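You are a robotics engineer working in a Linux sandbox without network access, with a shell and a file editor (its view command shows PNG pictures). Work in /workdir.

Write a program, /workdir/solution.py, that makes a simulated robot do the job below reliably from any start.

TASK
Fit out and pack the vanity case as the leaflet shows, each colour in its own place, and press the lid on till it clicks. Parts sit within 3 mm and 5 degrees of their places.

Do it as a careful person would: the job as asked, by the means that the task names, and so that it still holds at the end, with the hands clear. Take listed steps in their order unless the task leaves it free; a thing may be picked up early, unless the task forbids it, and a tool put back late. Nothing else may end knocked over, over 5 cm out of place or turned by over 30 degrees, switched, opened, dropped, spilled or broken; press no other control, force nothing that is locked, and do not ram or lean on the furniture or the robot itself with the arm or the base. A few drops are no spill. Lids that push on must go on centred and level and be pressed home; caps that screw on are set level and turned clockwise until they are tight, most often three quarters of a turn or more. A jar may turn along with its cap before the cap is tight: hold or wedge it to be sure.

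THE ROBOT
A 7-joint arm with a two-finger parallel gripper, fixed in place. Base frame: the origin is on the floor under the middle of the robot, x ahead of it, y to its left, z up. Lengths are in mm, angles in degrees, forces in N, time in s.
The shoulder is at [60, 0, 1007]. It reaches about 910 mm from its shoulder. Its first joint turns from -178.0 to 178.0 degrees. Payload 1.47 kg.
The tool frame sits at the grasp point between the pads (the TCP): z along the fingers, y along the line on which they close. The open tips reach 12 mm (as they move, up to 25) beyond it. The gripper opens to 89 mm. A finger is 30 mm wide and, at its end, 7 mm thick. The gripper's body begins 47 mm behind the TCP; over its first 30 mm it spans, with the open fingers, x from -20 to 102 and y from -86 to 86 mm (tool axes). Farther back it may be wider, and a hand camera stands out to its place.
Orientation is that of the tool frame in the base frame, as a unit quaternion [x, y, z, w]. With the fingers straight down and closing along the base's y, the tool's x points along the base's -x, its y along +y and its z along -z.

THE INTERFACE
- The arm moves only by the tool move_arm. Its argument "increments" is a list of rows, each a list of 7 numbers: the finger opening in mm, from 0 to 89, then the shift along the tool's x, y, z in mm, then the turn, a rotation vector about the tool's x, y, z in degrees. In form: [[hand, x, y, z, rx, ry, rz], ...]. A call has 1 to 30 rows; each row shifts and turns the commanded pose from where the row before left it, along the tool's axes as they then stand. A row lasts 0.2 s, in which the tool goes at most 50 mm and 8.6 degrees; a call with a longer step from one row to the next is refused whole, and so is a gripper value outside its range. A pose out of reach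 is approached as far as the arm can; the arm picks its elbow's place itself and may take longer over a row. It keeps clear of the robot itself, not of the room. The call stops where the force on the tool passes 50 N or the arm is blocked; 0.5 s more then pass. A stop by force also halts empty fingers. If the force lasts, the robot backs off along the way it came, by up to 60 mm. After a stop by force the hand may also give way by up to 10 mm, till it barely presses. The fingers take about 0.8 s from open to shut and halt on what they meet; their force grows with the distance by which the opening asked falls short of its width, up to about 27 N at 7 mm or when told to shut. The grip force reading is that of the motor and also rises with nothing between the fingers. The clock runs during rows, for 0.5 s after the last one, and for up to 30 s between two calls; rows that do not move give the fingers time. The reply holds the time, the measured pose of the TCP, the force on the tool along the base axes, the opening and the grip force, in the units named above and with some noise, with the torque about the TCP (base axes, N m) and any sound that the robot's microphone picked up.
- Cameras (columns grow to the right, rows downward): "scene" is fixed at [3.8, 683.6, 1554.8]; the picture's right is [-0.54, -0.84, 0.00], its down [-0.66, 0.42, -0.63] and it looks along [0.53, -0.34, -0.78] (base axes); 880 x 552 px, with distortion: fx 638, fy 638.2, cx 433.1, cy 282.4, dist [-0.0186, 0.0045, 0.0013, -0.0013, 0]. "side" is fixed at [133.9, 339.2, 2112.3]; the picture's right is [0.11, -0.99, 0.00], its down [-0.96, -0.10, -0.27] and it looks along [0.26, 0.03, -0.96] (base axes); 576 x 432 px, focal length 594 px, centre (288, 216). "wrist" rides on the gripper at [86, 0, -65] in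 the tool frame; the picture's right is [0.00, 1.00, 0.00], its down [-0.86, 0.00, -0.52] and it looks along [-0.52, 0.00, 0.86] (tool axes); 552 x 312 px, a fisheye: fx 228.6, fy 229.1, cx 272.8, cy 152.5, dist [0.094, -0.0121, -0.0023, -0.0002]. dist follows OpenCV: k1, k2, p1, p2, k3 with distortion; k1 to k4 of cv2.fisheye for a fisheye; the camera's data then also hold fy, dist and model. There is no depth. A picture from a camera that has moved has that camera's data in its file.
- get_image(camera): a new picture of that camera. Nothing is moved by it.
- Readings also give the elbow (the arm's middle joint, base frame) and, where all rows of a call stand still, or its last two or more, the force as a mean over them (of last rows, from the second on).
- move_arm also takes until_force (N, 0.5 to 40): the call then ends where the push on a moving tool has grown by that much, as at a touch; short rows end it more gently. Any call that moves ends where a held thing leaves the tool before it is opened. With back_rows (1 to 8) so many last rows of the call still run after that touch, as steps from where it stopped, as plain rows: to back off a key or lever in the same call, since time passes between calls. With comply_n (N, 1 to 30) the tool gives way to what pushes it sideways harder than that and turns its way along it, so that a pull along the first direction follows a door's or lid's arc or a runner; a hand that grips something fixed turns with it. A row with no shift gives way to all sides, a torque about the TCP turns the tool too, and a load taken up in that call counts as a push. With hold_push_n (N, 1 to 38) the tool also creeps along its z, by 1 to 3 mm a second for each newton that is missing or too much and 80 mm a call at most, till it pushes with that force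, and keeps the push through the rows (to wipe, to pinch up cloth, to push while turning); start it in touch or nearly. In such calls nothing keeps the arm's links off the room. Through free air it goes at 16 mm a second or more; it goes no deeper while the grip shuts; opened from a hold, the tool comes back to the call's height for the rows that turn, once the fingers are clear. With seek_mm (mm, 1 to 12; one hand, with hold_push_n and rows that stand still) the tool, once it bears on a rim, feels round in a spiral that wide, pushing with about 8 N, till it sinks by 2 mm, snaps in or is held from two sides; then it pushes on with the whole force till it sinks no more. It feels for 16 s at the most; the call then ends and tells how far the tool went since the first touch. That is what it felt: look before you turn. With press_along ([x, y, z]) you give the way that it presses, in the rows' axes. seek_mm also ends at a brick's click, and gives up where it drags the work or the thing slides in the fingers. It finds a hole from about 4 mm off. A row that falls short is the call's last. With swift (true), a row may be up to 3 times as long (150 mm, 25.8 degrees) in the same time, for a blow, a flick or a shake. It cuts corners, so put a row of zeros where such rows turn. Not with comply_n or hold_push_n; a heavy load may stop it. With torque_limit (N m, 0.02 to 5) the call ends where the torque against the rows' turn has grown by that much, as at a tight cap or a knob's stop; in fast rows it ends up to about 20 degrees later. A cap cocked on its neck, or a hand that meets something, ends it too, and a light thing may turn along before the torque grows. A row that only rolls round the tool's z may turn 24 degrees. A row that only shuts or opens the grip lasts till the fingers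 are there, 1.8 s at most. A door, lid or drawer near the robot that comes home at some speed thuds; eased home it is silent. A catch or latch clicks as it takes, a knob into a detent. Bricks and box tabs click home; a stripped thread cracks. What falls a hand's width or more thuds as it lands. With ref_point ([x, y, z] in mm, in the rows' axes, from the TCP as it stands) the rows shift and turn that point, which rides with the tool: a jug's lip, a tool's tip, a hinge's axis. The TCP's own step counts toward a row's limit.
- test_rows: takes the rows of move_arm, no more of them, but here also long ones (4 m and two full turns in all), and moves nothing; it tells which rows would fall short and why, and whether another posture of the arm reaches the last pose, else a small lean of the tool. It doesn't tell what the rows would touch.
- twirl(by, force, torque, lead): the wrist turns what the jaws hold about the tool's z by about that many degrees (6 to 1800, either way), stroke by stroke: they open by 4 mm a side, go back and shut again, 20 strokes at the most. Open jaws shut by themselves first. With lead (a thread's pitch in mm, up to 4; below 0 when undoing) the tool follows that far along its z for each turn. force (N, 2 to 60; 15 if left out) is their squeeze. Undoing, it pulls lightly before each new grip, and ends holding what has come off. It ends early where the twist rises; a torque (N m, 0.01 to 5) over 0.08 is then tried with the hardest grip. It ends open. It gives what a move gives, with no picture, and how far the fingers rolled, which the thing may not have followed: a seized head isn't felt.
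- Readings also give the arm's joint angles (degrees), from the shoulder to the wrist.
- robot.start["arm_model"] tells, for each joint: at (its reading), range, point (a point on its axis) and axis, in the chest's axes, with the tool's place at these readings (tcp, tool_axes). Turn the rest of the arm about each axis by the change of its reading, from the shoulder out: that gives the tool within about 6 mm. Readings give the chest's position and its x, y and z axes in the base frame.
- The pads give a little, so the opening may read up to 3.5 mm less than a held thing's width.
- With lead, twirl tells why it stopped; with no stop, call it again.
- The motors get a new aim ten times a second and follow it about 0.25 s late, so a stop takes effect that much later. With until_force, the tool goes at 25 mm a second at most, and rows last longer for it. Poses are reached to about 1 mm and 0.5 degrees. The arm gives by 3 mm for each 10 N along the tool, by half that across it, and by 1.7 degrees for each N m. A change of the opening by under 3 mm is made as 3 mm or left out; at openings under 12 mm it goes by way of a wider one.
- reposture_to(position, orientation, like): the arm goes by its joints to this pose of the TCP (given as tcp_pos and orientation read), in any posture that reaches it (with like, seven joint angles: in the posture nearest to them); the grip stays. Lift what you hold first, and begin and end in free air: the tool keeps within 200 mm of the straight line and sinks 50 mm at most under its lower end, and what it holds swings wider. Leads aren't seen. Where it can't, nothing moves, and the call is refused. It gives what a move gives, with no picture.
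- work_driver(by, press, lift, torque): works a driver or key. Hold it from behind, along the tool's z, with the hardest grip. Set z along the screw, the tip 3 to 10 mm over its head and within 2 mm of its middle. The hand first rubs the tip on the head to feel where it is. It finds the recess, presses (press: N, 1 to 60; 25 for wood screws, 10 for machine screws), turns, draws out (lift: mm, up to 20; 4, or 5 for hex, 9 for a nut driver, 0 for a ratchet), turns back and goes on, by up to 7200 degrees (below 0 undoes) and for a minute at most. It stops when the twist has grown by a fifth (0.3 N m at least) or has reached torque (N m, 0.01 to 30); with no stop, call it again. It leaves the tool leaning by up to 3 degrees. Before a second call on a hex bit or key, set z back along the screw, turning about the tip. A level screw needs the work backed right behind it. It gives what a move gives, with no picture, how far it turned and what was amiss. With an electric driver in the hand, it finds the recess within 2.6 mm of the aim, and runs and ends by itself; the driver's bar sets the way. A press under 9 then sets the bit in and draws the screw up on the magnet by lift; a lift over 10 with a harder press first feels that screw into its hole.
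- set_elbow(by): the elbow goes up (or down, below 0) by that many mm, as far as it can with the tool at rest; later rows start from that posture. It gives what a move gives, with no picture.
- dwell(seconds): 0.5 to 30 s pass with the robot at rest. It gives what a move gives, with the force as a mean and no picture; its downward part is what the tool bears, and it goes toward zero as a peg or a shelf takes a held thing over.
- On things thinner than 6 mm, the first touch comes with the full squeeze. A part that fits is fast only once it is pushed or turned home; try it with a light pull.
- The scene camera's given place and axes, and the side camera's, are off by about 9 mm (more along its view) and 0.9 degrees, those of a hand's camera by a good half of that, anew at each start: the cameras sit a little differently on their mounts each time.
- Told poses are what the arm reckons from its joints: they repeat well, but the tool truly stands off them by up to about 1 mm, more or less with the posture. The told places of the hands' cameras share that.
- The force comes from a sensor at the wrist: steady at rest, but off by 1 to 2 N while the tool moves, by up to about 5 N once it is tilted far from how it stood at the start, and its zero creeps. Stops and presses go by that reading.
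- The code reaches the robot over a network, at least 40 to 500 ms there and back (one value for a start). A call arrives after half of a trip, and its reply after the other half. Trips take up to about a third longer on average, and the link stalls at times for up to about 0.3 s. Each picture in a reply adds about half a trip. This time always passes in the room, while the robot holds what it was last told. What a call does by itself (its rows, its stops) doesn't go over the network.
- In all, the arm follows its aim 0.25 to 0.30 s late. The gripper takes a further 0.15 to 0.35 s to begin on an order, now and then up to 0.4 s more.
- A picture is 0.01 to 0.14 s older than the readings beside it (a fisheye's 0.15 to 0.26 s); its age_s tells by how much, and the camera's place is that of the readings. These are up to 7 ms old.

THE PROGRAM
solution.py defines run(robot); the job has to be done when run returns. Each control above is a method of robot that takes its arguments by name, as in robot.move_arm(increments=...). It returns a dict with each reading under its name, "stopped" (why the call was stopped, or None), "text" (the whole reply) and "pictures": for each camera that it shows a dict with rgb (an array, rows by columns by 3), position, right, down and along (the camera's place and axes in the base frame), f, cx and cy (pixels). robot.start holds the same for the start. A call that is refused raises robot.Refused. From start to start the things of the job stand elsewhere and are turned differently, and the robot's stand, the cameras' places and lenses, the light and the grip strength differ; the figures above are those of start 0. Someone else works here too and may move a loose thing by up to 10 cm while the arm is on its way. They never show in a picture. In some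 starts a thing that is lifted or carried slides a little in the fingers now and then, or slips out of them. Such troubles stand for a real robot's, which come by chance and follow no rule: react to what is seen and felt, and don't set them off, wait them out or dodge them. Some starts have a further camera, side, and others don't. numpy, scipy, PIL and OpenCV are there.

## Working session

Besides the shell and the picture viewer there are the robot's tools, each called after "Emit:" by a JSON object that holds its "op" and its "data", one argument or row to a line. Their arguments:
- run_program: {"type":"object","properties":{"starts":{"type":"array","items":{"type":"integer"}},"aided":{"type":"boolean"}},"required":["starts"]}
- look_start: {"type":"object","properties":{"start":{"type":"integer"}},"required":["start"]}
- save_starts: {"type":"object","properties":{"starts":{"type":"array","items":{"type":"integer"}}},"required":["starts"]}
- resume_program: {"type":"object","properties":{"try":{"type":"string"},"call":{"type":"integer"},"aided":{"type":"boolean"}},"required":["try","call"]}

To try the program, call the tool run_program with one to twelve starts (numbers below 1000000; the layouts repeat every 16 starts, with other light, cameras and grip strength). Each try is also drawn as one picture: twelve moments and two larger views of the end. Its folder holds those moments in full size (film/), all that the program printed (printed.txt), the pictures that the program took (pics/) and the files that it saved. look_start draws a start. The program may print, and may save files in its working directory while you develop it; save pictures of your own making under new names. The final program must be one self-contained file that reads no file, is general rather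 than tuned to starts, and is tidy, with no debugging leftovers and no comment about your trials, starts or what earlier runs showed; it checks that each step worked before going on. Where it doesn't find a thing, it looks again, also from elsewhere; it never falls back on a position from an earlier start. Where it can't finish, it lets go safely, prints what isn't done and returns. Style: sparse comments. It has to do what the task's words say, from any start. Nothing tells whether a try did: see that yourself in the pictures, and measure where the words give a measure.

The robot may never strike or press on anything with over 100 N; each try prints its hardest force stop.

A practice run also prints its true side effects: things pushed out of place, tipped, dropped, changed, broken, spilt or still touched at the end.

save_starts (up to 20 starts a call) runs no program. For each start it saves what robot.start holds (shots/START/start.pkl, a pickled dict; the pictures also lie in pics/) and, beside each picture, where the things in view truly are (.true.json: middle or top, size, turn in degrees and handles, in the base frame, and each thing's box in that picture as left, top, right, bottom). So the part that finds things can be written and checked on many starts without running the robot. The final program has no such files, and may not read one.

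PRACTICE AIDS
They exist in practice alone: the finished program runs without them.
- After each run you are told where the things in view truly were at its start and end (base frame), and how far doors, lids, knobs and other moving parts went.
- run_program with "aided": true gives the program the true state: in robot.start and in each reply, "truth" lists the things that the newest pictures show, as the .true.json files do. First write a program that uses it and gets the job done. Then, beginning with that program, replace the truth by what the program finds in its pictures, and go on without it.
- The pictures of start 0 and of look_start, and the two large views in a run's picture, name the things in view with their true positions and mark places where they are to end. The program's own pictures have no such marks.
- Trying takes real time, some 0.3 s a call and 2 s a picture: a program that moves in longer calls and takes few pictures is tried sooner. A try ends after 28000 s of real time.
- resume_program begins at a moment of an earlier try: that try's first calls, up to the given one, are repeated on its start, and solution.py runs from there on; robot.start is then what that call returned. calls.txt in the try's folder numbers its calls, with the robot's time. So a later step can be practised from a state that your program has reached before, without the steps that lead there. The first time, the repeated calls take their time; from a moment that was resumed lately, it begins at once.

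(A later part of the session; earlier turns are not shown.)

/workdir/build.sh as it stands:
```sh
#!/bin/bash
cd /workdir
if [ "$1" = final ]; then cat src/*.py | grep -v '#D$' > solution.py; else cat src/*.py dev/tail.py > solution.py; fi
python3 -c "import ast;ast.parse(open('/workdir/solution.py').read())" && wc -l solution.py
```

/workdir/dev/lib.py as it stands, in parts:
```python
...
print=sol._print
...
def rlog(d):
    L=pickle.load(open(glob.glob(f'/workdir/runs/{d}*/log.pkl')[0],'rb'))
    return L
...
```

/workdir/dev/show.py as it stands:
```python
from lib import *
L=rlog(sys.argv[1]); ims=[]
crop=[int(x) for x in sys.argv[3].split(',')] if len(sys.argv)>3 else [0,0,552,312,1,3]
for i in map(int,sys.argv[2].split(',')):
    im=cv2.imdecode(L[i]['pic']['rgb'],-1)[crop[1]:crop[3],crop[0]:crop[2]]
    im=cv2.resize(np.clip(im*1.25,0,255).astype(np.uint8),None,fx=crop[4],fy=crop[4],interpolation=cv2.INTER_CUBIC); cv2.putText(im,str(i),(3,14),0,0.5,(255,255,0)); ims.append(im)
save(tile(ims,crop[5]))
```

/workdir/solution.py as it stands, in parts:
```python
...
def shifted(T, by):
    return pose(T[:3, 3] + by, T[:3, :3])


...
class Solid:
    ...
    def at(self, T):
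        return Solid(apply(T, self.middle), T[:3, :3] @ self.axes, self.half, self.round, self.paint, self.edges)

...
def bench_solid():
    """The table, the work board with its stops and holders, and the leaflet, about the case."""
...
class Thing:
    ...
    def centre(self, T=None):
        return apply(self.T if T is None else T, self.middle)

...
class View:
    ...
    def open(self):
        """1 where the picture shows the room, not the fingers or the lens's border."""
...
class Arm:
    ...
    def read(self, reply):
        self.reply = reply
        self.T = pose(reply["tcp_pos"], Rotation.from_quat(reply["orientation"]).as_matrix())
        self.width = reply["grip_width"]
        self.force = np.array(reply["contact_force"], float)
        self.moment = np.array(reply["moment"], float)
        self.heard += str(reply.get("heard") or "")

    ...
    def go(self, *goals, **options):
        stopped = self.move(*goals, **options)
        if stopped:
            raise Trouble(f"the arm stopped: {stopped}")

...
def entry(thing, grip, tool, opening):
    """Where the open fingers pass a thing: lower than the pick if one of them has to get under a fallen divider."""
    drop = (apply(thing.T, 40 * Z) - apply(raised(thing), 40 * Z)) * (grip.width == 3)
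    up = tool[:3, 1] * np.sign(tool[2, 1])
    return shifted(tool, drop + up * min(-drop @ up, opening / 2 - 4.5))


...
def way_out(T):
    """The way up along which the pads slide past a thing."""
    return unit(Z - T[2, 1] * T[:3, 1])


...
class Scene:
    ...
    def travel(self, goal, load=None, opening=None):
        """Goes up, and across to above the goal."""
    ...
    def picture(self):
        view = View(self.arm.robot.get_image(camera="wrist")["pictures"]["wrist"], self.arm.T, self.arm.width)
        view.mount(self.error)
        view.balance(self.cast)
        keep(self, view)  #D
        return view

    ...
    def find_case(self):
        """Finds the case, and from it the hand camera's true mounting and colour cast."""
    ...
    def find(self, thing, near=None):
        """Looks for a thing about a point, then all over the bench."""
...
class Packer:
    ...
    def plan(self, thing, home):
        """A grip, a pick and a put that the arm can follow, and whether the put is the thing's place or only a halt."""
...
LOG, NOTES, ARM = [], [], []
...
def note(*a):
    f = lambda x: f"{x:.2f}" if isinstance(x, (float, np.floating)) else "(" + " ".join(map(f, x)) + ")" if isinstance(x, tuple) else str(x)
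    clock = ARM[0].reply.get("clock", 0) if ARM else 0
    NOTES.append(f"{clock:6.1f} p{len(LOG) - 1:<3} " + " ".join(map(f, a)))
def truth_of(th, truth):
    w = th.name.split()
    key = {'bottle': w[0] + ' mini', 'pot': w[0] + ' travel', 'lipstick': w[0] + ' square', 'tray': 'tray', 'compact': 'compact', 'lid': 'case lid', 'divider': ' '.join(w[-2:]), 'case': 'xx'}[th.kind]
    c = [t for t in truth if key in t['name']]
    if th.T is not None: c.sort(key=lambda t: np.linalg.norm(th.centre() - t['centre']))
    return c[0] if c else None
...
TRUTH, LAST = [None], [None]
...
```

Emit:
{"op": "run_program", "data": {
  "starts": [66,71,72,73],
  "aided": true
}}

```text
start 66: the program ran to its end; ended at 828 s after 399 calls; force stops 0; side effects: none; picture: runs/018_start66/film.png
truly, at the start (base frame, mm): long divider middle [584.0, 160.0, 778.0], turned -45.0 degrees; short divider middle [501.0, 187.0, 778.0], turned -45.0 degrees; short divider middle [611.0, 76.0, 778.0], turned -45.0 degrees; red mini polish bottle middle [397.0, 215.0, 785.0], turned 128.0 degrees; purple mini polish bottle middle [304.0, 261.0, 767.0], turned -49.0 degrees; teal mini polish bottle middle [436.0, 178.0, 785.0], turned 147.0 degrees; green travel pot middle [489.0, 141.0, 782.0], turned 114.0 degrees; blue travel pot middle [363.0, 408.0, 782.0], turned 165.0 degrees; yellow travel pot middle [459.0, 323.0, 782.0], turned 65.0 degrees; lift-out tray middle [508.0, 441.0, 775.0], turned -45.0 degrees; black square lipstick middle [692.0, -83.0, 768.0], turned -100.0 degrees; orange square lipstick middle [734.0, 24.0, 768.0], turned 13.0 degrees; silver square lipstick middle [571.0, -26.0, 750.0], turned 130.0 degrees; bronzer compact middle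 [793.0, -131.0, 766.0], turned 87.0 degrees; vanity case lid middle [865.0, 84.0, 793.0], turned -45.0 degrees; vanity case work board middle [626.0, 202.0, 755.0], turned -45.0 degrees
truly, at the end (base frame, mm): long divider middle [670.0, 244.0, 783.0], turned -45.0 degrees; short divider middle [645.0, 269.0, 803.0], turned -135.0 degrees; short divider middle [611.0, 76.0, 778.0], turned -45.0 degrees; red mini polish bottle middle [397.0, 215.0, 785.0], turned 128.0 degrees; purple mini polish bottle middle [304.0, 261.0, 767.0], turned -49.0 degrees; teal mini polish bottle middle [436.0, 178.0, 785.0], turned 147.0 degrees; green travel pot middle [489.0, 141.0, 782.0], turned 115.0 degrees; blue travel pot middle [363.0, 408.0, 782.0], turned 165.0 degrees; yellow travel pot middle [459.0, 323.0, 782.0], turned 66.0 degrees; lift-out tray middle [508.0, 441.0, 775.0], turned -45.0 degrees; black square lipstick middle [692.0, -83.0, 768.0], turned -100.0 degrees; orange square lipstick middle [734.0, 24.0, 768.0], turned 13.0 degrees; silver square lipstick middle [571.0, -26.0, 750.0], turned 130.0 degrees; bronzer compact middle [793.0, -131.0, 766.0], turned 87.0 degrees; vanity case lid middle [865.0, 84.0, 793.0], turned -45.0 degrees; vanity case work board middle [626.0, 202.0, 755.0], turned -45.0 degrees
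long divider: test drop
long divider: there is no way to grip it
long divider: the fingers did not close on it as planned
left short divider: test drop
left short divider: it has slid in the fingers
left short divider: it has slid in the fingers
Stopped: the left short divider could not be put in its place
Not done: left short divider, right short divider, red bottle, purple bottle, teal bottle, green pot, blue pot, yellow pot, tray, silver lipstick, orange lipstick, black lipstick, compact, lid

start 71: the program ran to its end; ended at 515 s after 219 calls; force stops 0; side effects: none; picture: runs/018_start71/film.png
truly, at the start (base frame, mm): long divider middle [549.0, 195.0, 778.0], turned -45.0 degrees; short divider middle [465.0, 222.0, 778.0], turned -45.0 degrees; short divider middle [576.0, 112.0, 778.0], turned -45.0 degrees; red mini polish bottle middle [431.0, 135.0, 767.0], turned 121.0 degrees; purple mini polish bottle middle [354.0, 368.0, 785.0], turned 134.0 degrees; teal mini polish bottle middle [313.0, 472.0, 785.0], turned -85.0 degrees; green travel pot middle [452.0, 293.0, 782.0], turned 134.0 degrees; blue travel pot middle [197.0, 415.0, 760.0], turned -133.0 degrees; yellow travel pot middle [366.0, 286.0, 782.0], turned -69.0 degrees; lift-out tray middle [473.0, 476.0, 775.0], turned -45.0 degrees; black square lipstick middle [624.0, -80.0, 750.0], turned 135.0 degrees; orange square lipstick middle [738.0, -147.0, 764.0], turned -40.0 degrees; silver square lipstick middle [727.0, 44.0, 768.0], turned 109.0 degrees; bronzer compact middle [781.0, -86.0, 766.0], turned -13.0 degrees; vanity case lid middle [829.0, 119.0, 793.0], turned -45.0 degrees; vanity case work board middle [591.0, 237.0, 755.0], turned -45.0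 degrees
truly, at the end (base frame, mm): long divider middle [758.0, 255.0, 829.0], turned 89.0 degrees; short divider middle [465.0, 222.0, 778.0], turned -45.0 degrees; short divider middle [576.0, 112.0, 778.0], turned -45.0 degrees; red mini polish bottle middle [431.0, 135.0, 767.0], turned 121.0 degrees; purple mini polish bottle middle [354.0, 368.0, 785.0], turned 134.0 degrees; teal mini polish bottle middle [313.0, 472.0, 785.0], turned -85.0 degrees; green travel pot middle [435.0, 337.0, 782.0], turned 84.0 degrees; blue travel pot middle [197.0, 415.0, 760.0], turned -133.0 degrees; yellow travel pot middle [366.0, 286.0, 782.0], turned -69.0 degrees; lift-out tray middle [473.0, 476.0, 775.0], turned -45.0 degrees; black square lipstick middle [624.0, -80.0, 750.0], turned 135.0 degrees; orange square lipstick middle [676.0, -18.0, 768.0], turned -45.0 degrees; silver square lipstick middle [727.0, 44.0, 768.0], turned 109.0 degrees; bronzer compact middle [781.0, -86.0, 766.0], turned -13.0 degrees; vanity case lid middle [829.0, 119.0, 793.0], turned -45.0 degrees; vanity case middle [634.0, 280.0, 793.0], turned -45.0 degrees
long divider: test drop
long divider: there is no way to grip it
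long divider: there is no way to grip it
long divider: the fingers did not close on it as planned
long divider: the fingers did not close on it as planned
long divider: the fingers did not close on it as planned
long divider: the fingers did not close on it as planned
long divider: the fingers did not close on it as planned
long divider: the fingers did not close on it as planned
Stopped: the long divider could not be put in its place
Not done: long divider, left short divider, right short divider, red bottle, purple bottle, teal bottle, green pot, blue pot, yellow pot, tray, silver lipstick, orange lipstick, black lipstick, compact, lid

start 72: the program ran to its end; ended at 795 s after 311 calls; force stops 0; side effects: none; picture: runs/018_start72/film.png
truly, at the start (base frame, mm): long divider middle [549.0, 266.0, 778.0], turned -45.0 degrees; short divider middle [465.0, 293.0, 778.0], turned -45.0 degrees; short divider middle [576.0, 182.0, 778.0], turned -45.0 degrees; red mini polish bottle middle [378.0, 495.0, 785.0], turned 165.0 degrees; purple mini polish bottle middle [586.0, 544.0, 785.0], turned -76.0 degrees; teal mini polish bottle middle [391.0, 309.0, 785.0], turned -150.0 degrees; green travel pot middle [365.0, 358.0, 782.0], turned -45.0 degrees; blue travel pot middle [189.0, 481.0, 759.0], turned -137.0 degrees; yellow travel pot middle [300.0, 515.0, 782.0], turned 106.0 degrees; lift-out tray middle [427.0, 595.0, 775.0], turned 136.0 degrees; black square lipstick middle [800.0, 69.0, 768.0], turned 127.0 degrees; orange square lipstick middle [748.0, -2.0, 768.0], turned -53.0 degrees; silver square lipstick middle [733.0, 199.0, 768.0], turned 7.0 degrees; bronzer compact middle [634.0, 32.0, 766.0], turned 96.0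 degrees; vanity case lid middle [899.0, 176.0, 790.0], turned 42.0 degrees
truly, at the end (base frame, mm): long divider middle [634.0, 351.0, 783.0], turned 135.0 degrees; short divider middle [609.0, 442.0, 829.0], turned -173.0 degrees; short divider middle [576.0, 182.0, 778.0], turned -45.0 degrees; red mini polish bottle middle [378.0, 495.0, 785.0], turned 165.0 degrees; purple mini polish bottle middle [586.0, 544.0, 785.0], turned -76.0 degrees; teal mini polish bottle middle [391.0, 309.0, 785.0], turned -150.0 degrees; green travel pot middle [365.0, 358.0, 782.0], turned -45.0 degrees; blue travel pot middle [189.0, 481.0, 759.0], turned -137.0 degrees; yellow travel pot middle [300.0, 515.0, 782.0], turned 106.0 degrees; lift-out tray middle [427.0, 595.0, 775.0], turned 136.0 degrees; black square lipstick middle [800.0, 69.0, 768.0], turned 127.0 degrees; orange square lipstick middle [748.0, -2.0, 768.0], turned -53.0 degrees; silver square lipstick middle [733.0, 199.0, 768.0], turned 7.0 degrees; bronzer compact middle [634.0, 32.0, 766.0], turned 96.0 degrees; vanity case lid middle [900.0, 176.0, 790.0], turned 42.0 degrees; vanity case middle [634.0, 351.0, 793.0], turned -45.0 degrees
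long divider: test drop
long divider: there is no way to grip it
long divider: the fingers did not close on it as planned
long divider: it has slid in the fingers
left short divider: test drop
left short divider: the fingers did not close on it as planned
left short divider: it has slid in the fingers
left short divider: the arm stopped: stopped in row 9: the held thing left the tool; the commanded pose is now the measured one
left short divider: the fingers did not close on it as planned
left short divider: it has moved
left short divider: there is no way to grip it
left short divider: there is no way to grip it
left short divider: there is no way to grip it
Stopped: the left short divider could not be put in its place
Not done: left short divider, right short divider, red bottle, purple bottle, teal bottle, green pot, blue pot, yellow pot, tray, silver lipstick, orange lipstick, black lipstick, compact, lid

start 73: the program ran to its end; ended at 440 s after 164 calls; force stops 0; side effects: none; picture: runs/018_start73/film.png
truly, at the start (base frame, mm): long divider middle [549.0, 195.0, 778.0], turned -45.0 degrees; short divider middle [465.0, 222.0, 778.0], turned -45.0 degrees; short divider middle [576.0, 112.0, 778.0], turned -45.0 degrees; red mini polish bottle middle [413.0, 218.0, 785.0], turned 64.0 degrees; purple mini polish bottle middle [477.0, 132.0, 785.0], turned -135.0 degrees; teal mini polish bottle middle [297.0, 295.0, 785.0], turned -176.0 degrees; green travel pot middle [257.0, 482.0, 759.0], turned -134.0 degrees; blue travel pot middle [189.0, 417.0, 759.0], turned 46.0 degrees; yellow travel pot middle [406.0, 346.0, 782.0], turned 10.0 degrees; lift-out tray middle [473.0, 476.0, 775.0], turned -45.0 degrees;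 black square lipstick middle [614.0, -12.0, 768.0], turned 49.0 degrees; orange square lipstick middle [675.0, -133.0, 750.0], turned -42.0 degrees; silver square lipstick middle [720.0, 44.0, 768.0], turned 134.0 degrees; bronzer compact middle [533.0, 65.0, 766.0], turned -10.0 degrees; vanity case lid middle [829.0, 119.0, 793.0], turned -45.0 degrees
truly, at the end (base frame, mm): long divider middle [607.0, 372.0, 829.0], turned 179.0 degrees; short divider middle [465.0, 222.0, 778.0], turned -45.0 degrees; short divider middle [576.0, 112.0, 778.0], turned -45.0 degrees; red mini polish bottle middle [413.0, 218.0, 785.0], turned 64.0 degrees; purple mini polish bottle middle [477.0, 132.0, 785.0], turned -135.0 degrees; teal mini polish bottle middle [297.0, 295.0, 785.0], turned -176.0 degrees; green travel pot middle [257.0, 482.0, 759.0], turned -134.0 degrees; blue travel pot middle [189.0, 417.0, 759.0], turned 46.0 degrees; yellow travel pot middle [406.0, 346.0, 782.0], turned 10.0 degrees; lift-out tray middle [473.0, 476.0, 775.0], turned -45.0 degrees; black square lipstick middle [614.0, -12.0, 768.0], turned 49.0 degrees; orange square lipstick middle [675.0, -133.0, 750.0], turned -42.0 degrees; silver square lipstick middle [720.0, 44.0, 768.0], turned 134.0 degrees; bronzer compact middle [533.0, 65.0, 766.0], turned -10.0 degrees; vanity case lid middle [829.0, 119.0, 793.0], turned -45.0 degrees; vanity case leaflet middle [846.0, 449.0, 873.0], turned -43.0 degrees
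long divider: test drop
long divider: the fingers did not close on it as planned
long divider: there is no way to grip it
long divider: the fingers did not close on it as planned
long divider: the fingers did not close on it as planned
long divider: the fingers did not close on it as planned
long divider: there is no way to grip it
long divider: there is no way to grip it
long divider: the arm stopped: stopped in row 21: the arm was blocked; the commanded pose is now the measured one
Stopped: the long divider could not be put in its place
Not done: long divider, left short divider, right short divider, red bottle, purple bottle, teal bottle, green pot, blue pot, yellow pot, tray, silver lipstick, orange lipstick, black lipstick, compact, lid
```

```bash
cd /workdir; for s in 66 71; do echo == $s; sed -n '21,200p' runs/018_start$s/notes.txt | grep -v 'plan inf\|recheck\| case \|feel 68.00 False\|feel 57' | cut -c1-140 | head -62; done
```

```text
== 66
  71.3 p11  take long divider 2.90 [0.21 0.29 0.38] [0.  0.2 0.4] [ 23.  26.  -7. 110.   4.  44.  59.]
  78.3 p11  TESTDROP long divider 0.01
  78.3 p11  REPLY None thud 14.70 [585.5 162.6 911.4] False
  81.2 p11  PRINT long divider: test drop
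  93.2 p13  locate long divider [-2.98  0.67  1.26] err [17.6 -3.9  5.4] yaw 0 tilt 118
  93.2 p13  PRINT long divider: there is no way to grip it
 128.9 p15  locate left short divider [1.66 1.66] err [-0.1 -2.1 -1.9] yaw -0 tilt 0
 128.9 p15  plan 3.70 (1.39 0.29 2.02 21 14)
 141.3 p16  take left short divider 2.90 [0.23 0.12 0.12] [0.7 0.7 0.4] [  6.  15.  23. 131. -21.  35.  91.]
 156.4 p17  feel 4 False 3.68 [-0.14 -0.28  0.1 ] [ 0.05 -0.01  0.01]
 158.8 p17  feel -1 False -0.72 [-0.14 -0.42  0.2 ] [0.06 0.02 0.  ]
 171.9 p19  locate long divider [1.01 0.46] err [18.5 -4.2  5.1] yaw 0 tilt 118
 171.9 p19  plan 9.56 (1.11 0.81 7.64 52 49)
 199.0 p20  take long divider 9.90 [0.38 0.21 5.36] [ 2.1  5.8 15.4] [ 18.  24.  -0. 114.   1.  41.  62.]
 202.5 p20  PRINT long divider: the fingers did not close on it as planned
 215.0 p22  locate long divider [0.24 0.53 1.71] err [ 0.1 -2.3 -2.1] yaw -0 tilt 180
 215.0 p22  plan 1.19 (1.00 0.19 0.00 15 14)
 228.4 p23  take long divider 2.90 [0.08 0.27 0.02] [-0.6 -0.1  0.5] [ 20.  26.  -4. 112.   2.  43.  61.]
 260.3 p24  feel 4 False 5.07 [-0.35 -0.35  0.4 ] [ 0.08 -0.05  0.  ]
 262.4 p24  feel -0.50 False 0.17 [-0.42 -0.42  0.3 ] [ 0.08 -0.06  0.  ]
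 275.2 p26  inspect long divider 0.73 1.51 224 [-0.03 -0.32  0.32] [0.45 0.02] err [-0.2 -1.7 -0.2] yaw -0 tilt 180
 275.2 p26  PRINT long divider: in place
 281.6 p28  locate left short divider [1.5  0.46] err [-0.2 -0.5 -0.1] yaw -0 tilt 0
 281.6 p28  plan 0.74 (0.57 0.04 0.13 21 14)
 293.5 p29  take left short divider 2.90 [0.48 0.44 0.33] [-0.5 -0.1  0.6] [-74. -26. 113. 136.  43.  36.  51.]
 301.4 p29  TESTDROP left short divider 0.09
 304.5 p29  PRINT left short divider: test drop
 309.7 p29  contorted [-71.6 -23.1 100.6 114.6  21.5  67.4  55.3]
 316.1 p29  straightened [ 32.8  -5.4   2.7 101.1   0.2  84.1  -0.2]
 321.4 p31  locate left short divider [-4.46  0.37  1.8 ] err [-0.4 -0.6 -0.3] yaw -180 tilt 90
 321.4 p31  plan 10.65 (1.79 1.20 7.65 52 49)
 352.8 p32  take left short divider 40.00 [-0.22  0.61  0.39] [1.1 0.3 3. ] [  33.   20.   -1.  124.    0.   35. -112.]
 371.5 p33  feel 4 False 4.52 [-0.28 -0.14  0.4 ] [ 0.03 -0.03 -0.01]
 375.0 p33  feel -1 True 1.92 [-0.49 -0.21  0.9 ] [ 0.04 -0.04  0.  ]
 384.7 p35  locate left short divider [1.82 0.  ] err [-0.7 -1.9  0.1] yaw -180 tilt 90
 384.7 p35  plan 8.18 (2.97 5.08 0.13 21 14)
 401.0 p36  take left short divider 3.20 [-0.14  0.65 -0.14] [ 0.1 -0.7  0.1] [ 13.  40.   4.  86.  54.  53. -18.]
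 421.4 p37  feel 68.00 True 74.63 [-0.35 -0.35  1.  ] [ 0.11 -0.02 -0.02]
 421.4 p37  PRINT left short divider: it has slid in the fingers
 437.9 p38  feel 4 True 9.57 [-0.07 -0.35  0.5 ] [ 0.07 -0.04 -0.02]
 441.4 p38  feel 0 False 0.17 [-0.21 -0.21  0.4 ] [ 0.04 -0.03 -0.02]
 455.7 p40  locate left short divider [0.42 0.42 1.85] err [-0.5 -2.2 -0.3] yaw -180 tilt 90
 455.7 p40  plan 8.27 (0.00 0.81 7.47 52 49)
 486.0 p41  take left short divider 40.00 [ 0.5  -0.3   0.23] [-0.6  0.3  4. ] [ 20.  12.  19. 138.  -8.  31.  90.]
 500.4 p42  feel 4 False 3.62 [ 0.21 -0.35 -0.1 ] [ 0.06  0.03 -0.02]
 503.6 p42  feel -1 True 1.56 [-0.07 -0.21  0.5 ] [ 0.05  0.02 -0.01]
 513.2 p44  locate left short divider [1.85 0.  ] err [-0.6 -2.1 -1. ] yaw 180 tilt 90
 513.2 p44  plan 8.51 (2.97 5.41 0.13 21 14)
 529.6 p45  take left short divider 3.20 [-0.57 -0.19 -0.55] [ 0.3 -1.   0. ] [-17.  48.  44.  90.  19.  41.  -1.]
 550.0 p46  feel 68.00 True 73.37 [ 0.07 -0.35  0.7 ] [ 0.09  0.01 -0.01]
 550.0 p46  PRINT left short divider: it has slid in the fingers
 567.2 p47  feel 4 True 8.81 [ 0.14 -0.57  0.5 ] [ 0.08 -0.06 -0.02]
 570.8 p47  feel 0 False -0.19 [-0.14 -0.42  0.2 ] [ 0.07 -0.03 -0.02]
 584.8 p49  locate left short divider [1.48 0.51] err [-0.1 -0.  -0.9] yaw 180 tilt 0
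 584.8 p49  plan 0.74 (0.57 0.04 0.13 21 14)
 596.6 p50  take left short divider 2.90 [0.12 0.69 0.2 ] [-0.3 -0.2  0. ] [-12.  15.  48. 138. -22.  29.  98.]
 631.1 p51  feel 4 True 19.39 [-0.07 -0.49  0.4 ] [ 0.08 -0.01 -0.02]
 633.7 p51  feel 4 True 19.72 [0.78 2.19 0.  ] [ 0.16 -0.02  0.05]
 636.2 p51  feel 4 True 19.48 [1.34 1.06 0.2 ] [ 0.12 -0.06  0.09]
 638.7 p51  feel 4 True 19.35 [ 0.28 -0.57  0.7 ] [ 0.08 -0.01  0.01]
 649.5 p53  inspect left short divider 0.42 0.85 279 [ 0.2  -2.73 10.17] [10.53  0.39] err [  2.4  -1.1 -10.4] yaw -180 tilt 0
 649.5 p53  nudge 0.71
== 71
  72.4 p11  take orange lipstick 19.90 [0.03 0.47 0.02] [0.7 0.  0. ] [ -7.  64. -15.  48.  20.  73.  20.]
  72.4 p12  in hand 0.99 0.99 0.57 97 [ 0.15  0.05 -0.16] [ 0.    0.06 -0.02] 19.90 err [-0.3 -0.1  0.5] yaw -0 tilt 23
  81.7 p13  in hand 1.27 1.27 0.73 96 [0.39 0.09 0.14] [-0.    0.05  0.06] 19.90 err [ 0.2 -0.5 -0.1] yaw 0 tilt 1
  88.4 p13  feel 4 False 3.44 [ 0.21  0.07 -0.1 ] [-0.04  0.06  0.  ]
  91.7 p13  feel -1 True 0.33 [-0.14  0.    0.8 ] [-0.01  0.07  0.  ]
  95.5 p13  plan 2.42 (2.40 0.02 0.00 21 14)
 108.2 p14  take long divider 2.90 [ 0.01 -0.01  0.52] [ 0.1 -0.2  0.4] [ 39.  24. -18. 114.  11.  44.  59.]
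 115.9 p14  TESTDROP long divider 0.16
 118.9 p14  PRINT long divider: test drop
 132.1 p16  locate long divider [-3.19  0.66  1.93] err [-1.1 -0.2 -0.7] yaw -180 tilt 98
 132.1 p16  PRINT long divider: there is no way to grip it
 132.1 p16  push inf None
 132.1 p16  push 7.24 [-50.    0.6   0. ]
 132.1 p16  push 7.24 [-50.    0.6   0. ]
 132.1 p16  push 7.24 [-50.    0.6   0. ]
 132.1 p16  push 7.24 [-50.    0.6   0. ]
 132.1 p16  push 7.24 [-50.    0.6   0. ]
 132.1 p16  push 7.24 [-50.    0.6   0. ]
 132.1 p16  push 7.24 [-50.    0.6   0. ]
 132.1 p16  push inf None
 167.8 p18  locate green pot [0.95 1.   0.99] err [-1.6  0.4  0.4] yaw 112 tilt 0
 167.8 p18  plan 1.72 (0 0.01 1.71 58 49)
 179.2 p19  take green pot 39.50 [0.31 0.14 0.03] [0.  0.2 0.4] [ 28.  18.   8. 124.   0.  39.  15.]
 179.2 p20  in hand 0.78 0.78 0.43 102 [-0.28 -0.   -0.06] [ 0.   -0.02  0.  ] 39.50 err [-0.8  0.1  0.5] yaw -113 tilt 0
 188.4 p21  in hand 1.22 1.22 0.63 166 [-0.7   0.13  1.  ] [-0.12  0.39  0.  ] 39.50 err [-1.5  0.2 -0.8] yaw -114 tilt 3
 195.4 p21  feel 4 False 4.18 [ 0.    0.28 -0.6 ] [-0.06  0.    0.01]
 198.7 p21  feel -1 True 1.48 [ 0.28 -0.    0.5 ] [-0.02  0.05  0.  ]
 211.2 p23  locate long divider [1.9  0.54] err [-1.  -0.2 -0.5] yaw -180 tilt 98
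 211.2 p23  PRINT long divider: there is no way to grip it
 211.2 p23  push 7.25 [-50.    0.6   0. ]
 245.5 p23  pushed False -1.95 [-54.07   0.75  -1.75] [-0.3  0.   0.2] None
 257.4 p25  locate long divider [1.7  0.39] err [-0.1  0.2  0. ] yaw 180 tilt 92
 257.4 p25  plan 11.02 (2.76 0.57 7.69 52 49)
 292.3 p26  take long divider 40.10 [-0.62 -0.82  0.89] [-0.6 -0.8  4.4] [ 26.  24.  14. 119. -16.  38.  96.]
 310.3 p27  feel 4 False 4.04 [ 0.07 -0.35 -0.1 ] [ 0.03 -0.01  0.  ]
 313.3 p27  feel -1 True 2.94 [ 0.64 -0.07  0.6 ] [ 0.02  0.05 -0.02]
 323.1 p29  locate long divider [1.82 0.66] err [-0.3 -0.   0.7] yaw -0 tilt 90
 323.1 p29  plan 7.26 (2.40 4.86 0.00 21 14)
 340.8 p30  take long divider 0.00 [ 0.17 -0.64  0.26] [-0.3 -0.2 -0.2] [ 37.  32. -19. 105. -70.   8.   2.]
 342.4 p30  PRINT long divider: the fingers did not close on it as planned
 353.2 p32  locate long divider [0.43 0.66 1.75] err [ 0.7 -0.3  0.7] yaw 0 tilt 90
 353.2 p32  plan 7.21 (2.40 4.81 0.00 21 14)
 374.3 p33  take long divider 0.00 [-0.52 -0.74  0.74] [-0.1  0.   0.5] [ 38.  33. -21. 104. -64.   6.  -4.]
 376.0 p33  PRINT long divider: the fingers did not close on it as planned
 386.7 p35  locate long divider [0.44 0.64 1.78] err [-0.3 -0.9  1. ] yaw -180 tilt 90
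 386.7 p35  plan 7.42 (2.40 5.02 0.00 21 14)
 408.8 p36  take long divider 0.00 [ 0.33 -0.26 -0.12] [-0.2 -0.6  0.1] [ 39.  34. -22. 103. -60.   6.  -8.]
 410.4 p36  PRINT long divider: the fingers did not close on it as planned
 419.9 p38  locate long divider [0.44 0.61 1.75] err [ 0.1 -0.7  0.7] yaw 0 tilt 90
 419.9 p38  plan 7.22 (2.40 4.82 0.00 21 14)
 440.6 p39  take long divider 0.00 [-0.25 -0.66 -0.28] [ 0.1 -0.4  0. ] [ 39.  36. -23. 102. -57.   6. -10.]
 442.2 p39  PRINT long divider: the fingers did not close on it as planned
 453.0 p41  locate long divider [0.44 0.   1.74] err [ 0.1 -0.3  0.5] yaw -180 tilt 90
 453.0 p41  plan 7.26 (2.40 4.86 0.00 21 14)
 473.7 p42  take long divider 0.00 [ 0.18 -0.49 -0.75] [ 0.1 -0.9 -0.3] [ 38.  37. -22. 100. -54.   6. -12.]
 475.3 p42  PRINT long divider: the fingers did not close on it as planned
 486.1 p44  locate long divider [0.41 0.   1.78] err [-0.3  0.   0.6] yaw 180 tilt 90
 486.1 p44  plan 7.13 (2.40 4.73 0.00 21 14)
 507.0 p45  take long divider 0.00 [ 0.18 -0.02  0.52] [-0.1 -0.4  0. ] [ 37.  38. -21.  98. -52.   6. -15.]
 508.4 p45  PRINT long divider: the fingers did not close on it as planned
 511.9 p45  PRINT Stopped: the long divider could not be put in its place
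 515.4 p45  PRINT Not done: long divider, left short divider, right short divider, red bottle, purple bottle, teal bottle, green pot, blue p
```

```bash
cd /workdir && for s in 72 73; do echo == $s; sed -n '21,200p' runs/018_start$s/notes.txt | grep -v 'plan inf\|recheck\| case \|feel 68.00 False\|feel 57' | cut -c1-140 | head -70; done
```

```text
== 72
  74.2 p10  plan 2.40 (2.40 0.00 0.00 21 14)
  88.2 p11  take long divider 2.90 [-0.79 -0.19  0.53] [-0.6  0.2 -0.4] [ 42.  28. -15. 107.  10.  46.  67.]
  96.5 p11  TESTDROP long divider 0.12
  96.5 p11  REPLY None thud 14.80 [559.3 276.4 911.2] False
 100.1 p11  PRINT long divider: test drop
 114.0 p13  locate long divider [-3.22  0.33  1.57] err [-0.4  2.4 -1.1] yaw -0 tilt 64
 114.0 p13  PRINT long divider: there is no way to grip it
 114.0 p13  push 7.48 [-50.  -0.   0.]
 152.3 p13  pushed False -0.43 [-54.59  -0.28  -0.43] [ 0.4  0.3 -0.4] None
 166.1 p15  locate long divider [1.6  0.24] err [-0.3  1.4 -1.9] yaw 0 tilt 66
 166.1 p15  plan 13.31 (3.32 0.94 9.05 52 44)
 195.9 p16  take long divider 2.90 [ 0.27 -0.13 -0.11] [0.  0.1 4.1] [ 53.  32. -10. 106.   7.  42.  84.]
 198.3 p16  PRINT long divider: the fingers did not close on it as planned
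 212.8 p18  locate long divider [0.42 0.16 1.63] err [ 0.5  0.9 -1.4] yaw 0 tilt 0
 212.8 p18  plan 11.81 (5.16 3.75 2.89 14 14)
 212.8 p18  plan 0.05 (0.00 0.05 0.00 21 14)
 231.6 p19  take long divider 2.90 [-0.12  0.51 -0.18] [-0.6  0.5 -0.2] [ 42.  32.   6. 104. -29.  49. -68.]
 248.7 p20  feel 4 False 4.63 [-0.57 -0.   -0.7 ] [-0.02 -0.08  0.01]
 251.4 p20  feel -1 False -0.47 [-0.64  0.35 -0.7 ] [-0.06 -0.06  0.  ]
 265.9 p22  locate long divider [1.56 0.76] err [ 0.8  0.2 -0.2] yaw 180 tilt 0
 265.9 p22  plan 0.05 (0.00 0.05 0.00 21 14)
 280.1 p23  take long divider 2.90 [ 0.16 -0.01 -0.05] [ 0.2  0.3 -0.2] [ 35.  26.  11. 112.  -7.  42. -85.]
 304.5 p24  feel 68.00 True 70.78 [-0.07  0.07  0.1 ] [-0.04  0.08  0.01]
 304.5 p24  PRINT long divider: it has slid in the fingers
 320.9 p25  feel 4 False 5.68 [0.21 0.5  0.9 ] [-0.06  0.1  -0.02]
 324.0 p25  feel -1 True 5.68 [-0.35  0.21  0.  ] [-0.06  0.02  0.01]
 327.6 p25  feel 0 False -0.61 [-0.14 -0.   -0.2 ] [-0.02 -0.01  0.01]
 343.8 p27  locate long divider [1.51 0.73] err [ 0.8  2.  -0.7] yaw -180 tilt 0
 343.8 p27  plan 0.02 (0.00 0.02 0.00 21 14)
 358.1 p28  take long divider 2.90 [-0.46 -0.21 -0.31] [ 0.   0.2 -0.3] [ 30.  40. -21.  92.  20.  48.  46.]
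 394.4 p29  feel 4 False 4.53 [-0.28  0.28 -0.7 ] [-0.03 -0.01  0.02]
 396.6 p29  feel -0.50 False -0.07 [-0.14  0.42 -0.8 ] [-0.05 -0.01  0.03]
 411.1 p31  inspect long divider 0.71 1.49 233 [-0.17  0.04  0.14] [0.21 0.17] err [ 0.6  0.9 -0.3] yaw -180 tilt 0
 411.1 p31  PRINT long divider: in place
 411.1 p31  plan 0.76 (0.57 0.00 0.20 21 14)
 425.2 p32  take left short divider 2.90 [ 0.11 -0.11  0.45] [ 0.2  0.  -0.1] [ 55.  22. -22. 120.  13.  40.  69.]
 434.1 p32  TESTDROP left short divider 0.15
 434.1 p32  REPLY None thud 14.80 [505.4 296.2 898.2] False
 437.4 p32  PRINT left short divider: test drop
 453.0 p34  locate left short divider [-3.34  0.38  1.97] err [ 0.3  0.8 -1.1] yaw 0 tilt 90
 453.0 p34  plan 10.49 (1.43 0.78 8.27 52 49)
 482.6 p35  take left short divider 40.00 [-0.32 -0.    0.65] [ 0.6 -0.4  3. ] [ 50.  29.  -7. 111.  -3.  41.  94.]
 503.3 p36  feel 4 False 4.68 [ 0.14  0.85 -0.6 ] [-0.14  0.03  0.01]
 507.4 p36  feel -1 True 1.51 [ 0.07  0.49 -0.1 ] [-0.11  0.02  0.  ]
 518.6 p38  locate left short divider [1.85 0.  ] err [0.7 1.2 0. ] yaw -0 tilt 90
 518.6 p38  plan 7.96 (2.97 4.80 0.20 21 14)
 538.3 p39  take left short divider 0.00 [-0.38 -0.6  -0.5 ] [-0.5  0.4 -1. ] [ 50.  40. -24.  96. -46.  13. -11.]
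 540.0 p39  PRINT left short divider: the fingers did not close on it as planned
 552.7 p41  locate left short divider [0.42 0.   1.85] err [ 0.4  0.9 -0.2] yaw -180 tilt 90
 552.7 p41  plan 8.03 (2.97 4.87 0.20 21 14)
 575.3 p42  take left short divider 2.90 [-0.42 -0.44  0.07] [-0.3  0.6 -1.2] [ 50.  42. -24.  92. -42.  17. -12.]
 598.1 p43  feel 68.00 True 75.68 [ 0.49  0.21 -0.7 ] [-0.06  0.1   0.01]
 598.1 p43  PRINT left short divider: it has slid in the fingers
 613.4 p44  REPLY stopped in row 9: the held thing left the tool; the commanded pose is now the measured one None 0.00 [465.7 349.6 815.9] F
 617.3 p44  feel 4 True 3.90 [ 0.28  0.14 -0.4 ] [-0.03  0.06  0.01]
 617.3 p44  PRINT left short divider: the arm stopped: stopped in row 9: the held thing left the tool; the commanded pose is now the measure
 631.6 p46  locate left short divider [0.17 0.33 1.93] err [ 0.3  0.7 -0.3] yaw 180 tilt 90
 631.6 p46  plan 8.48 (0.00 1.16 7.32 52 49)
 662.6 p47  take left short divider 40.00 [0.15 0.27 0.19] [-0.4 -0.4  3.4] [ 35.  28.   8. 112.  -6.  40. -87.]
 682.9 p48  feel 4 False 5.11 [ 0.28  0.14 -0.8 ] [-0.03  0.07  0.01]
 686.7 p48  feel -1 True 1.61 [-0.07 -0.07 -0.2 ] [-0.06  0.03  0.03]
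 697.9 p50  locate left short divider [1.83 0.  ] err [ 0.6 -0.3  0.3] yaw 180 tilt 90
 697.9 p50  plan 8.36 (2.97 5.20 0.20 21 14)
 716.8 p51  take left short divider 0.00 [-0.27  0.11  0.38] [ 0.3 -0.7  0.2] [15. 42. 16. 86. 47. 42. -8.]
 718.8 p51  PRINT left short divider: the fingers did not close on it as planned
 729.6 p53  locate left short divider [0.27 0.   1.25] err [166.3 184.1  29.2] yaw 79 tilt 0
 729.6 p53  plan 5.49 (0.57 2.04 2.88 21 14)
 746.2 p56  locate left short divider [0.41 0.17 0.99] err [157.7 149.9 -87.7] yaw 130 tilt 90
 746.2 p56  PRINT left short divider: it has moved
 746.2 p56  PRINT left short divider: there is no way to grip it
== 73
  52.2 p10  plan 2.18 (1.00 1.18 0.00 21 14)
  79.8 p11  take long divider 2.90 [-0.12 -0.11 -0.26] [-0.1  0.3  0.2] [-103.  -45.  116.  112.   49.   57.   35.]
  87.0 p11  TESTDROP long divider 0.01
  89.9 p11  PRINT long divider: test drop
 103.1 p13  locate long divider [-2.78  0.79] err [ -3.8 -18.3   8.4] yaw 0 tilt 99
 103.1 p13  plan 2.47 (2.40 0.07 0.00 21 14)
 115.3 p14  take long divider 0.00 [0.53 0.4  0.59] [-0.5  0.4 -0.1] [-100.  -46.  113.  111.   51.   59.   37.]
 117.0 p14  PRINT long divider: the fingers did not close on it as planned
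 120.6 p14  contorted [-98.3 -44.3 109.  110.4  48.2  62.4  39.5]
 127.4 p14  straightened [ 18.7  -5.1   2.9 100.7   0.3  84.6   0. ]
 132.9 p16  locate long divider [0.59 0.51 1.83] err [-0.  -0.9  0.6] yaw 180 tilt 99
 132.9 p16  PRINT long divider: there is no way to grip it
 132.9 p16  push 7.24 [49.88 -3.42  0.  ]
 171.9 p16  pushed False -1.74 [55.07 -3.54 -1.64] [-0.1  0.5  0.3] None
 183.8 p18  locate long divider [0.8  0.42] err [-1.9 -5.9  0.4] yaw 177 tilt 92
 183.8 p18  plan 11.59 (2.76 1.02 7.80 52 49)
 210.5 p19  take long divider 0.00 [-0.38 -0.12  0.88] [ 0.1 -2.   5.2] [   6.   39.    5.   92.   -2.   50. -120.]
 212.9 p19  PRINT long divider: the fingers did not close on it as planned
 225.5 p21  locate long divider [0.42 0.22 1.29] err [50.7 -2.3 -3.6] yaw -0 tilt 90
 225.5 p21  plan 10.87 (1.66 1.17 8.04 47 49)
 256.5 p22  take long divider 0.00 [ 0.35 -0.15  0.5 ] [-0.4  0.2  5.6] [ 20.  42. -17.  89.  18.  55.  42.]
 258.8 p22  PRINT long divider: the fingers did not close on it as planned
 271.8 p24  locate long divider [0.34 0.47 1.94] err [ 0.2 -1.2  0.9] yaw 0 tilt 90
 271.8 p24  plan 11.66 (2.76 1.26 7.64 52 49)
 310.4 p25  take long divider 40.10 [-0.2   0.35  3.61] [-1.7  0.1  4.1] [   4.   41.    7.   89.   -0.   53. -127.]
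 328.6 p26  feel 4 False 3.62 [-0.64  0.07 -0.2 ] [-0.04 -0.08  0.  ]
 331.5 p26  feel -1 True 2.72 [-0.64  0.35  0.4 ] [-0.05 -0.09  0.01]
 341.3 p28  locate long divider [1.74 0.  ] err [ 1.2 -1.2  0.5] yaw 179 tilt 90
 341.3 p28  plan 7.57 (2.40 5.17 0.00 21 14)
 358.8 p29  take long divider 0.00 [ 0.69 -0.18 -0.52] [-0.8  0.   0.7] [ 11.  32.  13. 100.  54.  44. -18.]
 360.4 p29  PRINT long divider: the fingers did not close on it as planned
 370.0 p31  locate long divider [0.3 0.  1.3] err [551.6 -21.7 -84.5] yaw 43 tilt 90
 370.0 p31  PRINT long divider: there is no way to grip it
 370.0 p31  push inf None
 370.0 p31  push inf None
 395.9 p32  REPLY None None 0.00 [953.6 -82.6 886.4] True
 399.8 p33  locate long divider [0.7  0.   1.05] err [261.3 243.9 -77.3] yaw 70 tilt 90
 399.8 p33  contorted [ -13.1  104.4  129.6   19.5   -6.6   12.8 -173.5]
 399.8 p33  REPLY None None 0.00 [951.6 -81.6 927.6] True
 409.1 p33  straightened [-11.   -5.3   5.5 101.    0.3  84.2  -0.5]
 409.1 p33  PRINT long divider: there is no way to grip it
 409.1 p33  push inf None
 409.1 p33  push inf None
 409.1 p33  REPLY stopped in row 21: the arm was blocked; the commanded pose is now the measured one None 0.00 [851.7 322.5 912.9] True
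 433.3 p33  PRINT long divider: the arm stopped: stopped in row 21: the arm was blocked; the commanded pose is now the measured one
 436.8 p33  PRINT Stopped: the long divider could not be put in its place
 440.3 p33  PRINT Not done: long divider, left short divider, right short divider, red bottle, purple bottle, teal bottle, green pot, blue p
cpu 140
```

```bash
cd /workdir && cat > dev/mkresume.py <<'EOF'
"""mkresume.py RUN PIC [hookfile]: debug build that starts from picture PIC of RUN with that run's state"""
from lib import *
import subprocess, base64
run,i=sys.argv[1],int(sys.argv[2]); L=rlog(run); l=L[i]
state=dict(error=L[-1]['error'].tolist(),cast=np.asarray(L[-1]['cast']).tolist(),bench=L[-1]['bench'].tolist(),case=l['case'].tolist(),things=[(None if T is None else T.tolist(),bool(d)) for T,d in l['things']])
calls=[x.split() for x in open(f'/workdir/runs/{run}/calls.txt')]; pics=[c[0] for c in calls if c[-1]=='get_image']
subprocess.run(['/workdir/build.sh'])
with open('/workdir/solution.py','a') as f:
    f.write(f'''
STATE = {state!r}
def _resume_init(self, robot):
    self.robot, self.shoulder, self.heard = robot, np.array([59.8, 0, 1007.1]), ""
    self.read(robot.dwell(seconds=0.5)); self.aim = self.T; self.opening = float(self.width); ARM[:] = [self]
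Arm.__init__ = _resume_init
def _restore(S):
    S.error, S.cast, S.bench, S.case.T = np.array(STATE['error']), np.float32(STATE['cast']), np.array(STATE['bench']), np.array(STATE['case'])
    S.fixtures = bench_solid().at(S.bench)
    for t, (T, d) in zip(S.things, STATE['things']): t.T, t.done, t.lost = None if T is None else np.array(T), d, not d
Scene.find_case, Scene.take_stock = _restore, lambda S: None
''')
    for extra in sys.argv[3:]: f.write((open(extra).read() if extra.endswith('.py') else extra)+'\n')
print('call',pics[i])
EOF
cat > dev/hook_scoop.py <<'EOF'
def _work(self):
    S, arm = self.scene, self.arm
    S.find_case(); th = S.things[0]
    S.find(th, th.centre())
    grip, pick, put, direct = self.plan(th, True)
    S.travel(pick.tool, opening=pick.opening)
    tool = pick.tool; passing = entry(th, grip, tool, arm.opening)
    near = shifted(passing, 30 * way_out(tool))
    def snap(tag):
        S.picture(); t = truth_of(th, TRUTH[0]); note(tag, arm.width, arm.force, t and (np.array(t['centre']) - th.centre()).round(1), t and t.get('tilt'))
    arm.go(shifted(near, 12 * Z), step=20, turn=4); arm.go(near, passing, step=5, turn=2); snap('passing')
    for s in (0.25, 0.5, 0.75, 1):
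        arm.go(shifted(passing, s * (tool[:3, 3] - passing[:3, 3])), step=2); snap(f'up {s}')
    arm.grip(0); snap('closed')
Packer.work = _work
EOF
cd dev && python3 mkresume.py 018_start71 27 hook_scoop.py; python3 mkresume.py 018_start71 28 hook_scoop.py
```

```text
2067 solution.py
call 116
2067 solution.py
call 125
```

Emit:
{"op": "resume_program", "data": {
  "try": "018_start71",
  "call": 125,
  "aided": true
}}

```text
start 71: the program ran to its end; ended at 354 s after 23 calls; force stops 0; side effects: none; picture: runs/019_start71/film.png
truly, at the start (base frame, mm): long divider middle [549.0, 195.0, 778.0], turned -45.0 degrees; short divider middle [465.0, 222.0, 778.0], turned -45.0 degrees; short divider middle [576.0, 112.0, 778.0], turned -45.0 degrees; red mini polish bottle middle [431.0, 135.0, 767.0], turned 121.0 degrees; purple mini polish bottle middle [354.0, 368.0, 785.0], turned 134.0 degrees; teal mini polish bottle middle [313.0, 472.0, 785.0], turned -85.0 degrees; green travel pot middle [452.0, 293.0, 782.0], turned 134.0 degrees; blue travel pot middle [197.0, 415.0, 760.0], turned -133.0 degrees; yellow travel pot middle [366.0, 286.0, 782.0], turned -69.0 degrees; lift-out tray middle [473.0, 476.0, 775.0], turned -45.0 degrees; black square lipstick middle [624.0, -80.0, 750.0], turned 135.0 degrees; orange square lipstick middle [738.0, -147.0, 764.0], turned -40.0 degrees; silver square lipstick middle [727.0, 44.0, 768.0], turned 109.0 degrees; bronzer compact middle [781.0, -86.0, 766.0], turned -13.0 degrees; vanity case lid middle [829.0, 119.0, 793.0], turned -45.0 degrees; vanity case work board middle [591.0, 237.0, 755.0], turned -45.0 degrees
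truly, at the end (base frame, mm): long divider middle [714.0, 255.0, 829.0], turned 90.0 degrees; short divider middle [465.0, 222.0, 778.0], turned -45.0 degrees; short divider middle [576.0, 112.0, 778.0], turned -45.0 degrees; red mini polish bottle middle [431.0, 135.0, 767.0], turned 121.0 degrees; purple mini polish bottle middle [354.0, 368.0, 785.0], turned 134.0 degrees; teal mini polish bottle middle [313.0, 472.0, 785.0], turned -85.0 degrees; green travel pot middle [435.0, 337.0, 782.0], turned 84.0 degrees; blue travel pot middle [197.0, 415.0, 760.0], turned -133.0 degrees; yellow travel pot middle [366.0, 286.0, 782.0], turned -69.0 degrees; lift-out tray middle [473.0, 476.0, 775.0], turned -45.0 degrees; black square lipstick middle [624.0, -80.0, 750.0], turned 135.0 degrees; orange square lipstick middle [676.0, -18.0, 768.0], turned -45.0 degrees; silver square lipstick middle [727.0, 44.0, 768.0], turned 109.0 degrees; bronzer compact middle [781.0, -86.0, 766.0], turned -13.0 degrees; vanity case lid middle [829.0, 119.0, 793.0], turned -45.0 degrees; vanity case middle [634.0, 280.0, 793.0], turned -45.0 degrees
Not done: long divider, left short divider, right short divider, red bottle, purple bottle, teal bottle, green pot, blue pot, yellow pot, tray, silver lipstick, orange lipstick, black lipstick, compact, lid
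```

```bash
cd /workdir; cat runs/019_start71/notes.txt | cut -c1-150; python3 dev/show.py 019_start71 1,2,3,4,6,7 0,0,552,312,1,3
```

```text
 325.6 p1   locate long divider [1.81 0.65] err [-0.4 -0.1  0.3] yaw -0 tilt 90
 325.6 p1   plan 7.06 (2.40 4.66 0.00 21 14)
 337.6 p2   passing 20.70 [0.2 0.3 0.2] [ 0.3 -0.2 -0.3] 90
 340.2 p3   up 0.25 20.70 [ 0.   0.2 -0.2] [ 1.3 -0.2  0.7] 90
 343.0 p4   up 0.5 20.70 [-0.2 -0.2  0.3] [ 6.3 -1.2  2.7] 84
 345.6 p5   up 0.75 20.70 [-0.3 -0.1  0.1] [ 7.3 -1.2 -0.3] 90
 348.2 p6   up 1 20.70 [-0.4 -0.2  0. ] [ 7.3 -1.2 -0.3] 90
 349.8 p7   closed 0.00 [-0.1 -0.2  0.4] [ 7.3 -1.2 -0.3] 90
 354.2 p7   PRINT Not done: long divider, left short divider, right short divider, red bottle, purple bottle, teal bottle, green pot, blue pot, yellow
cpu 4
```

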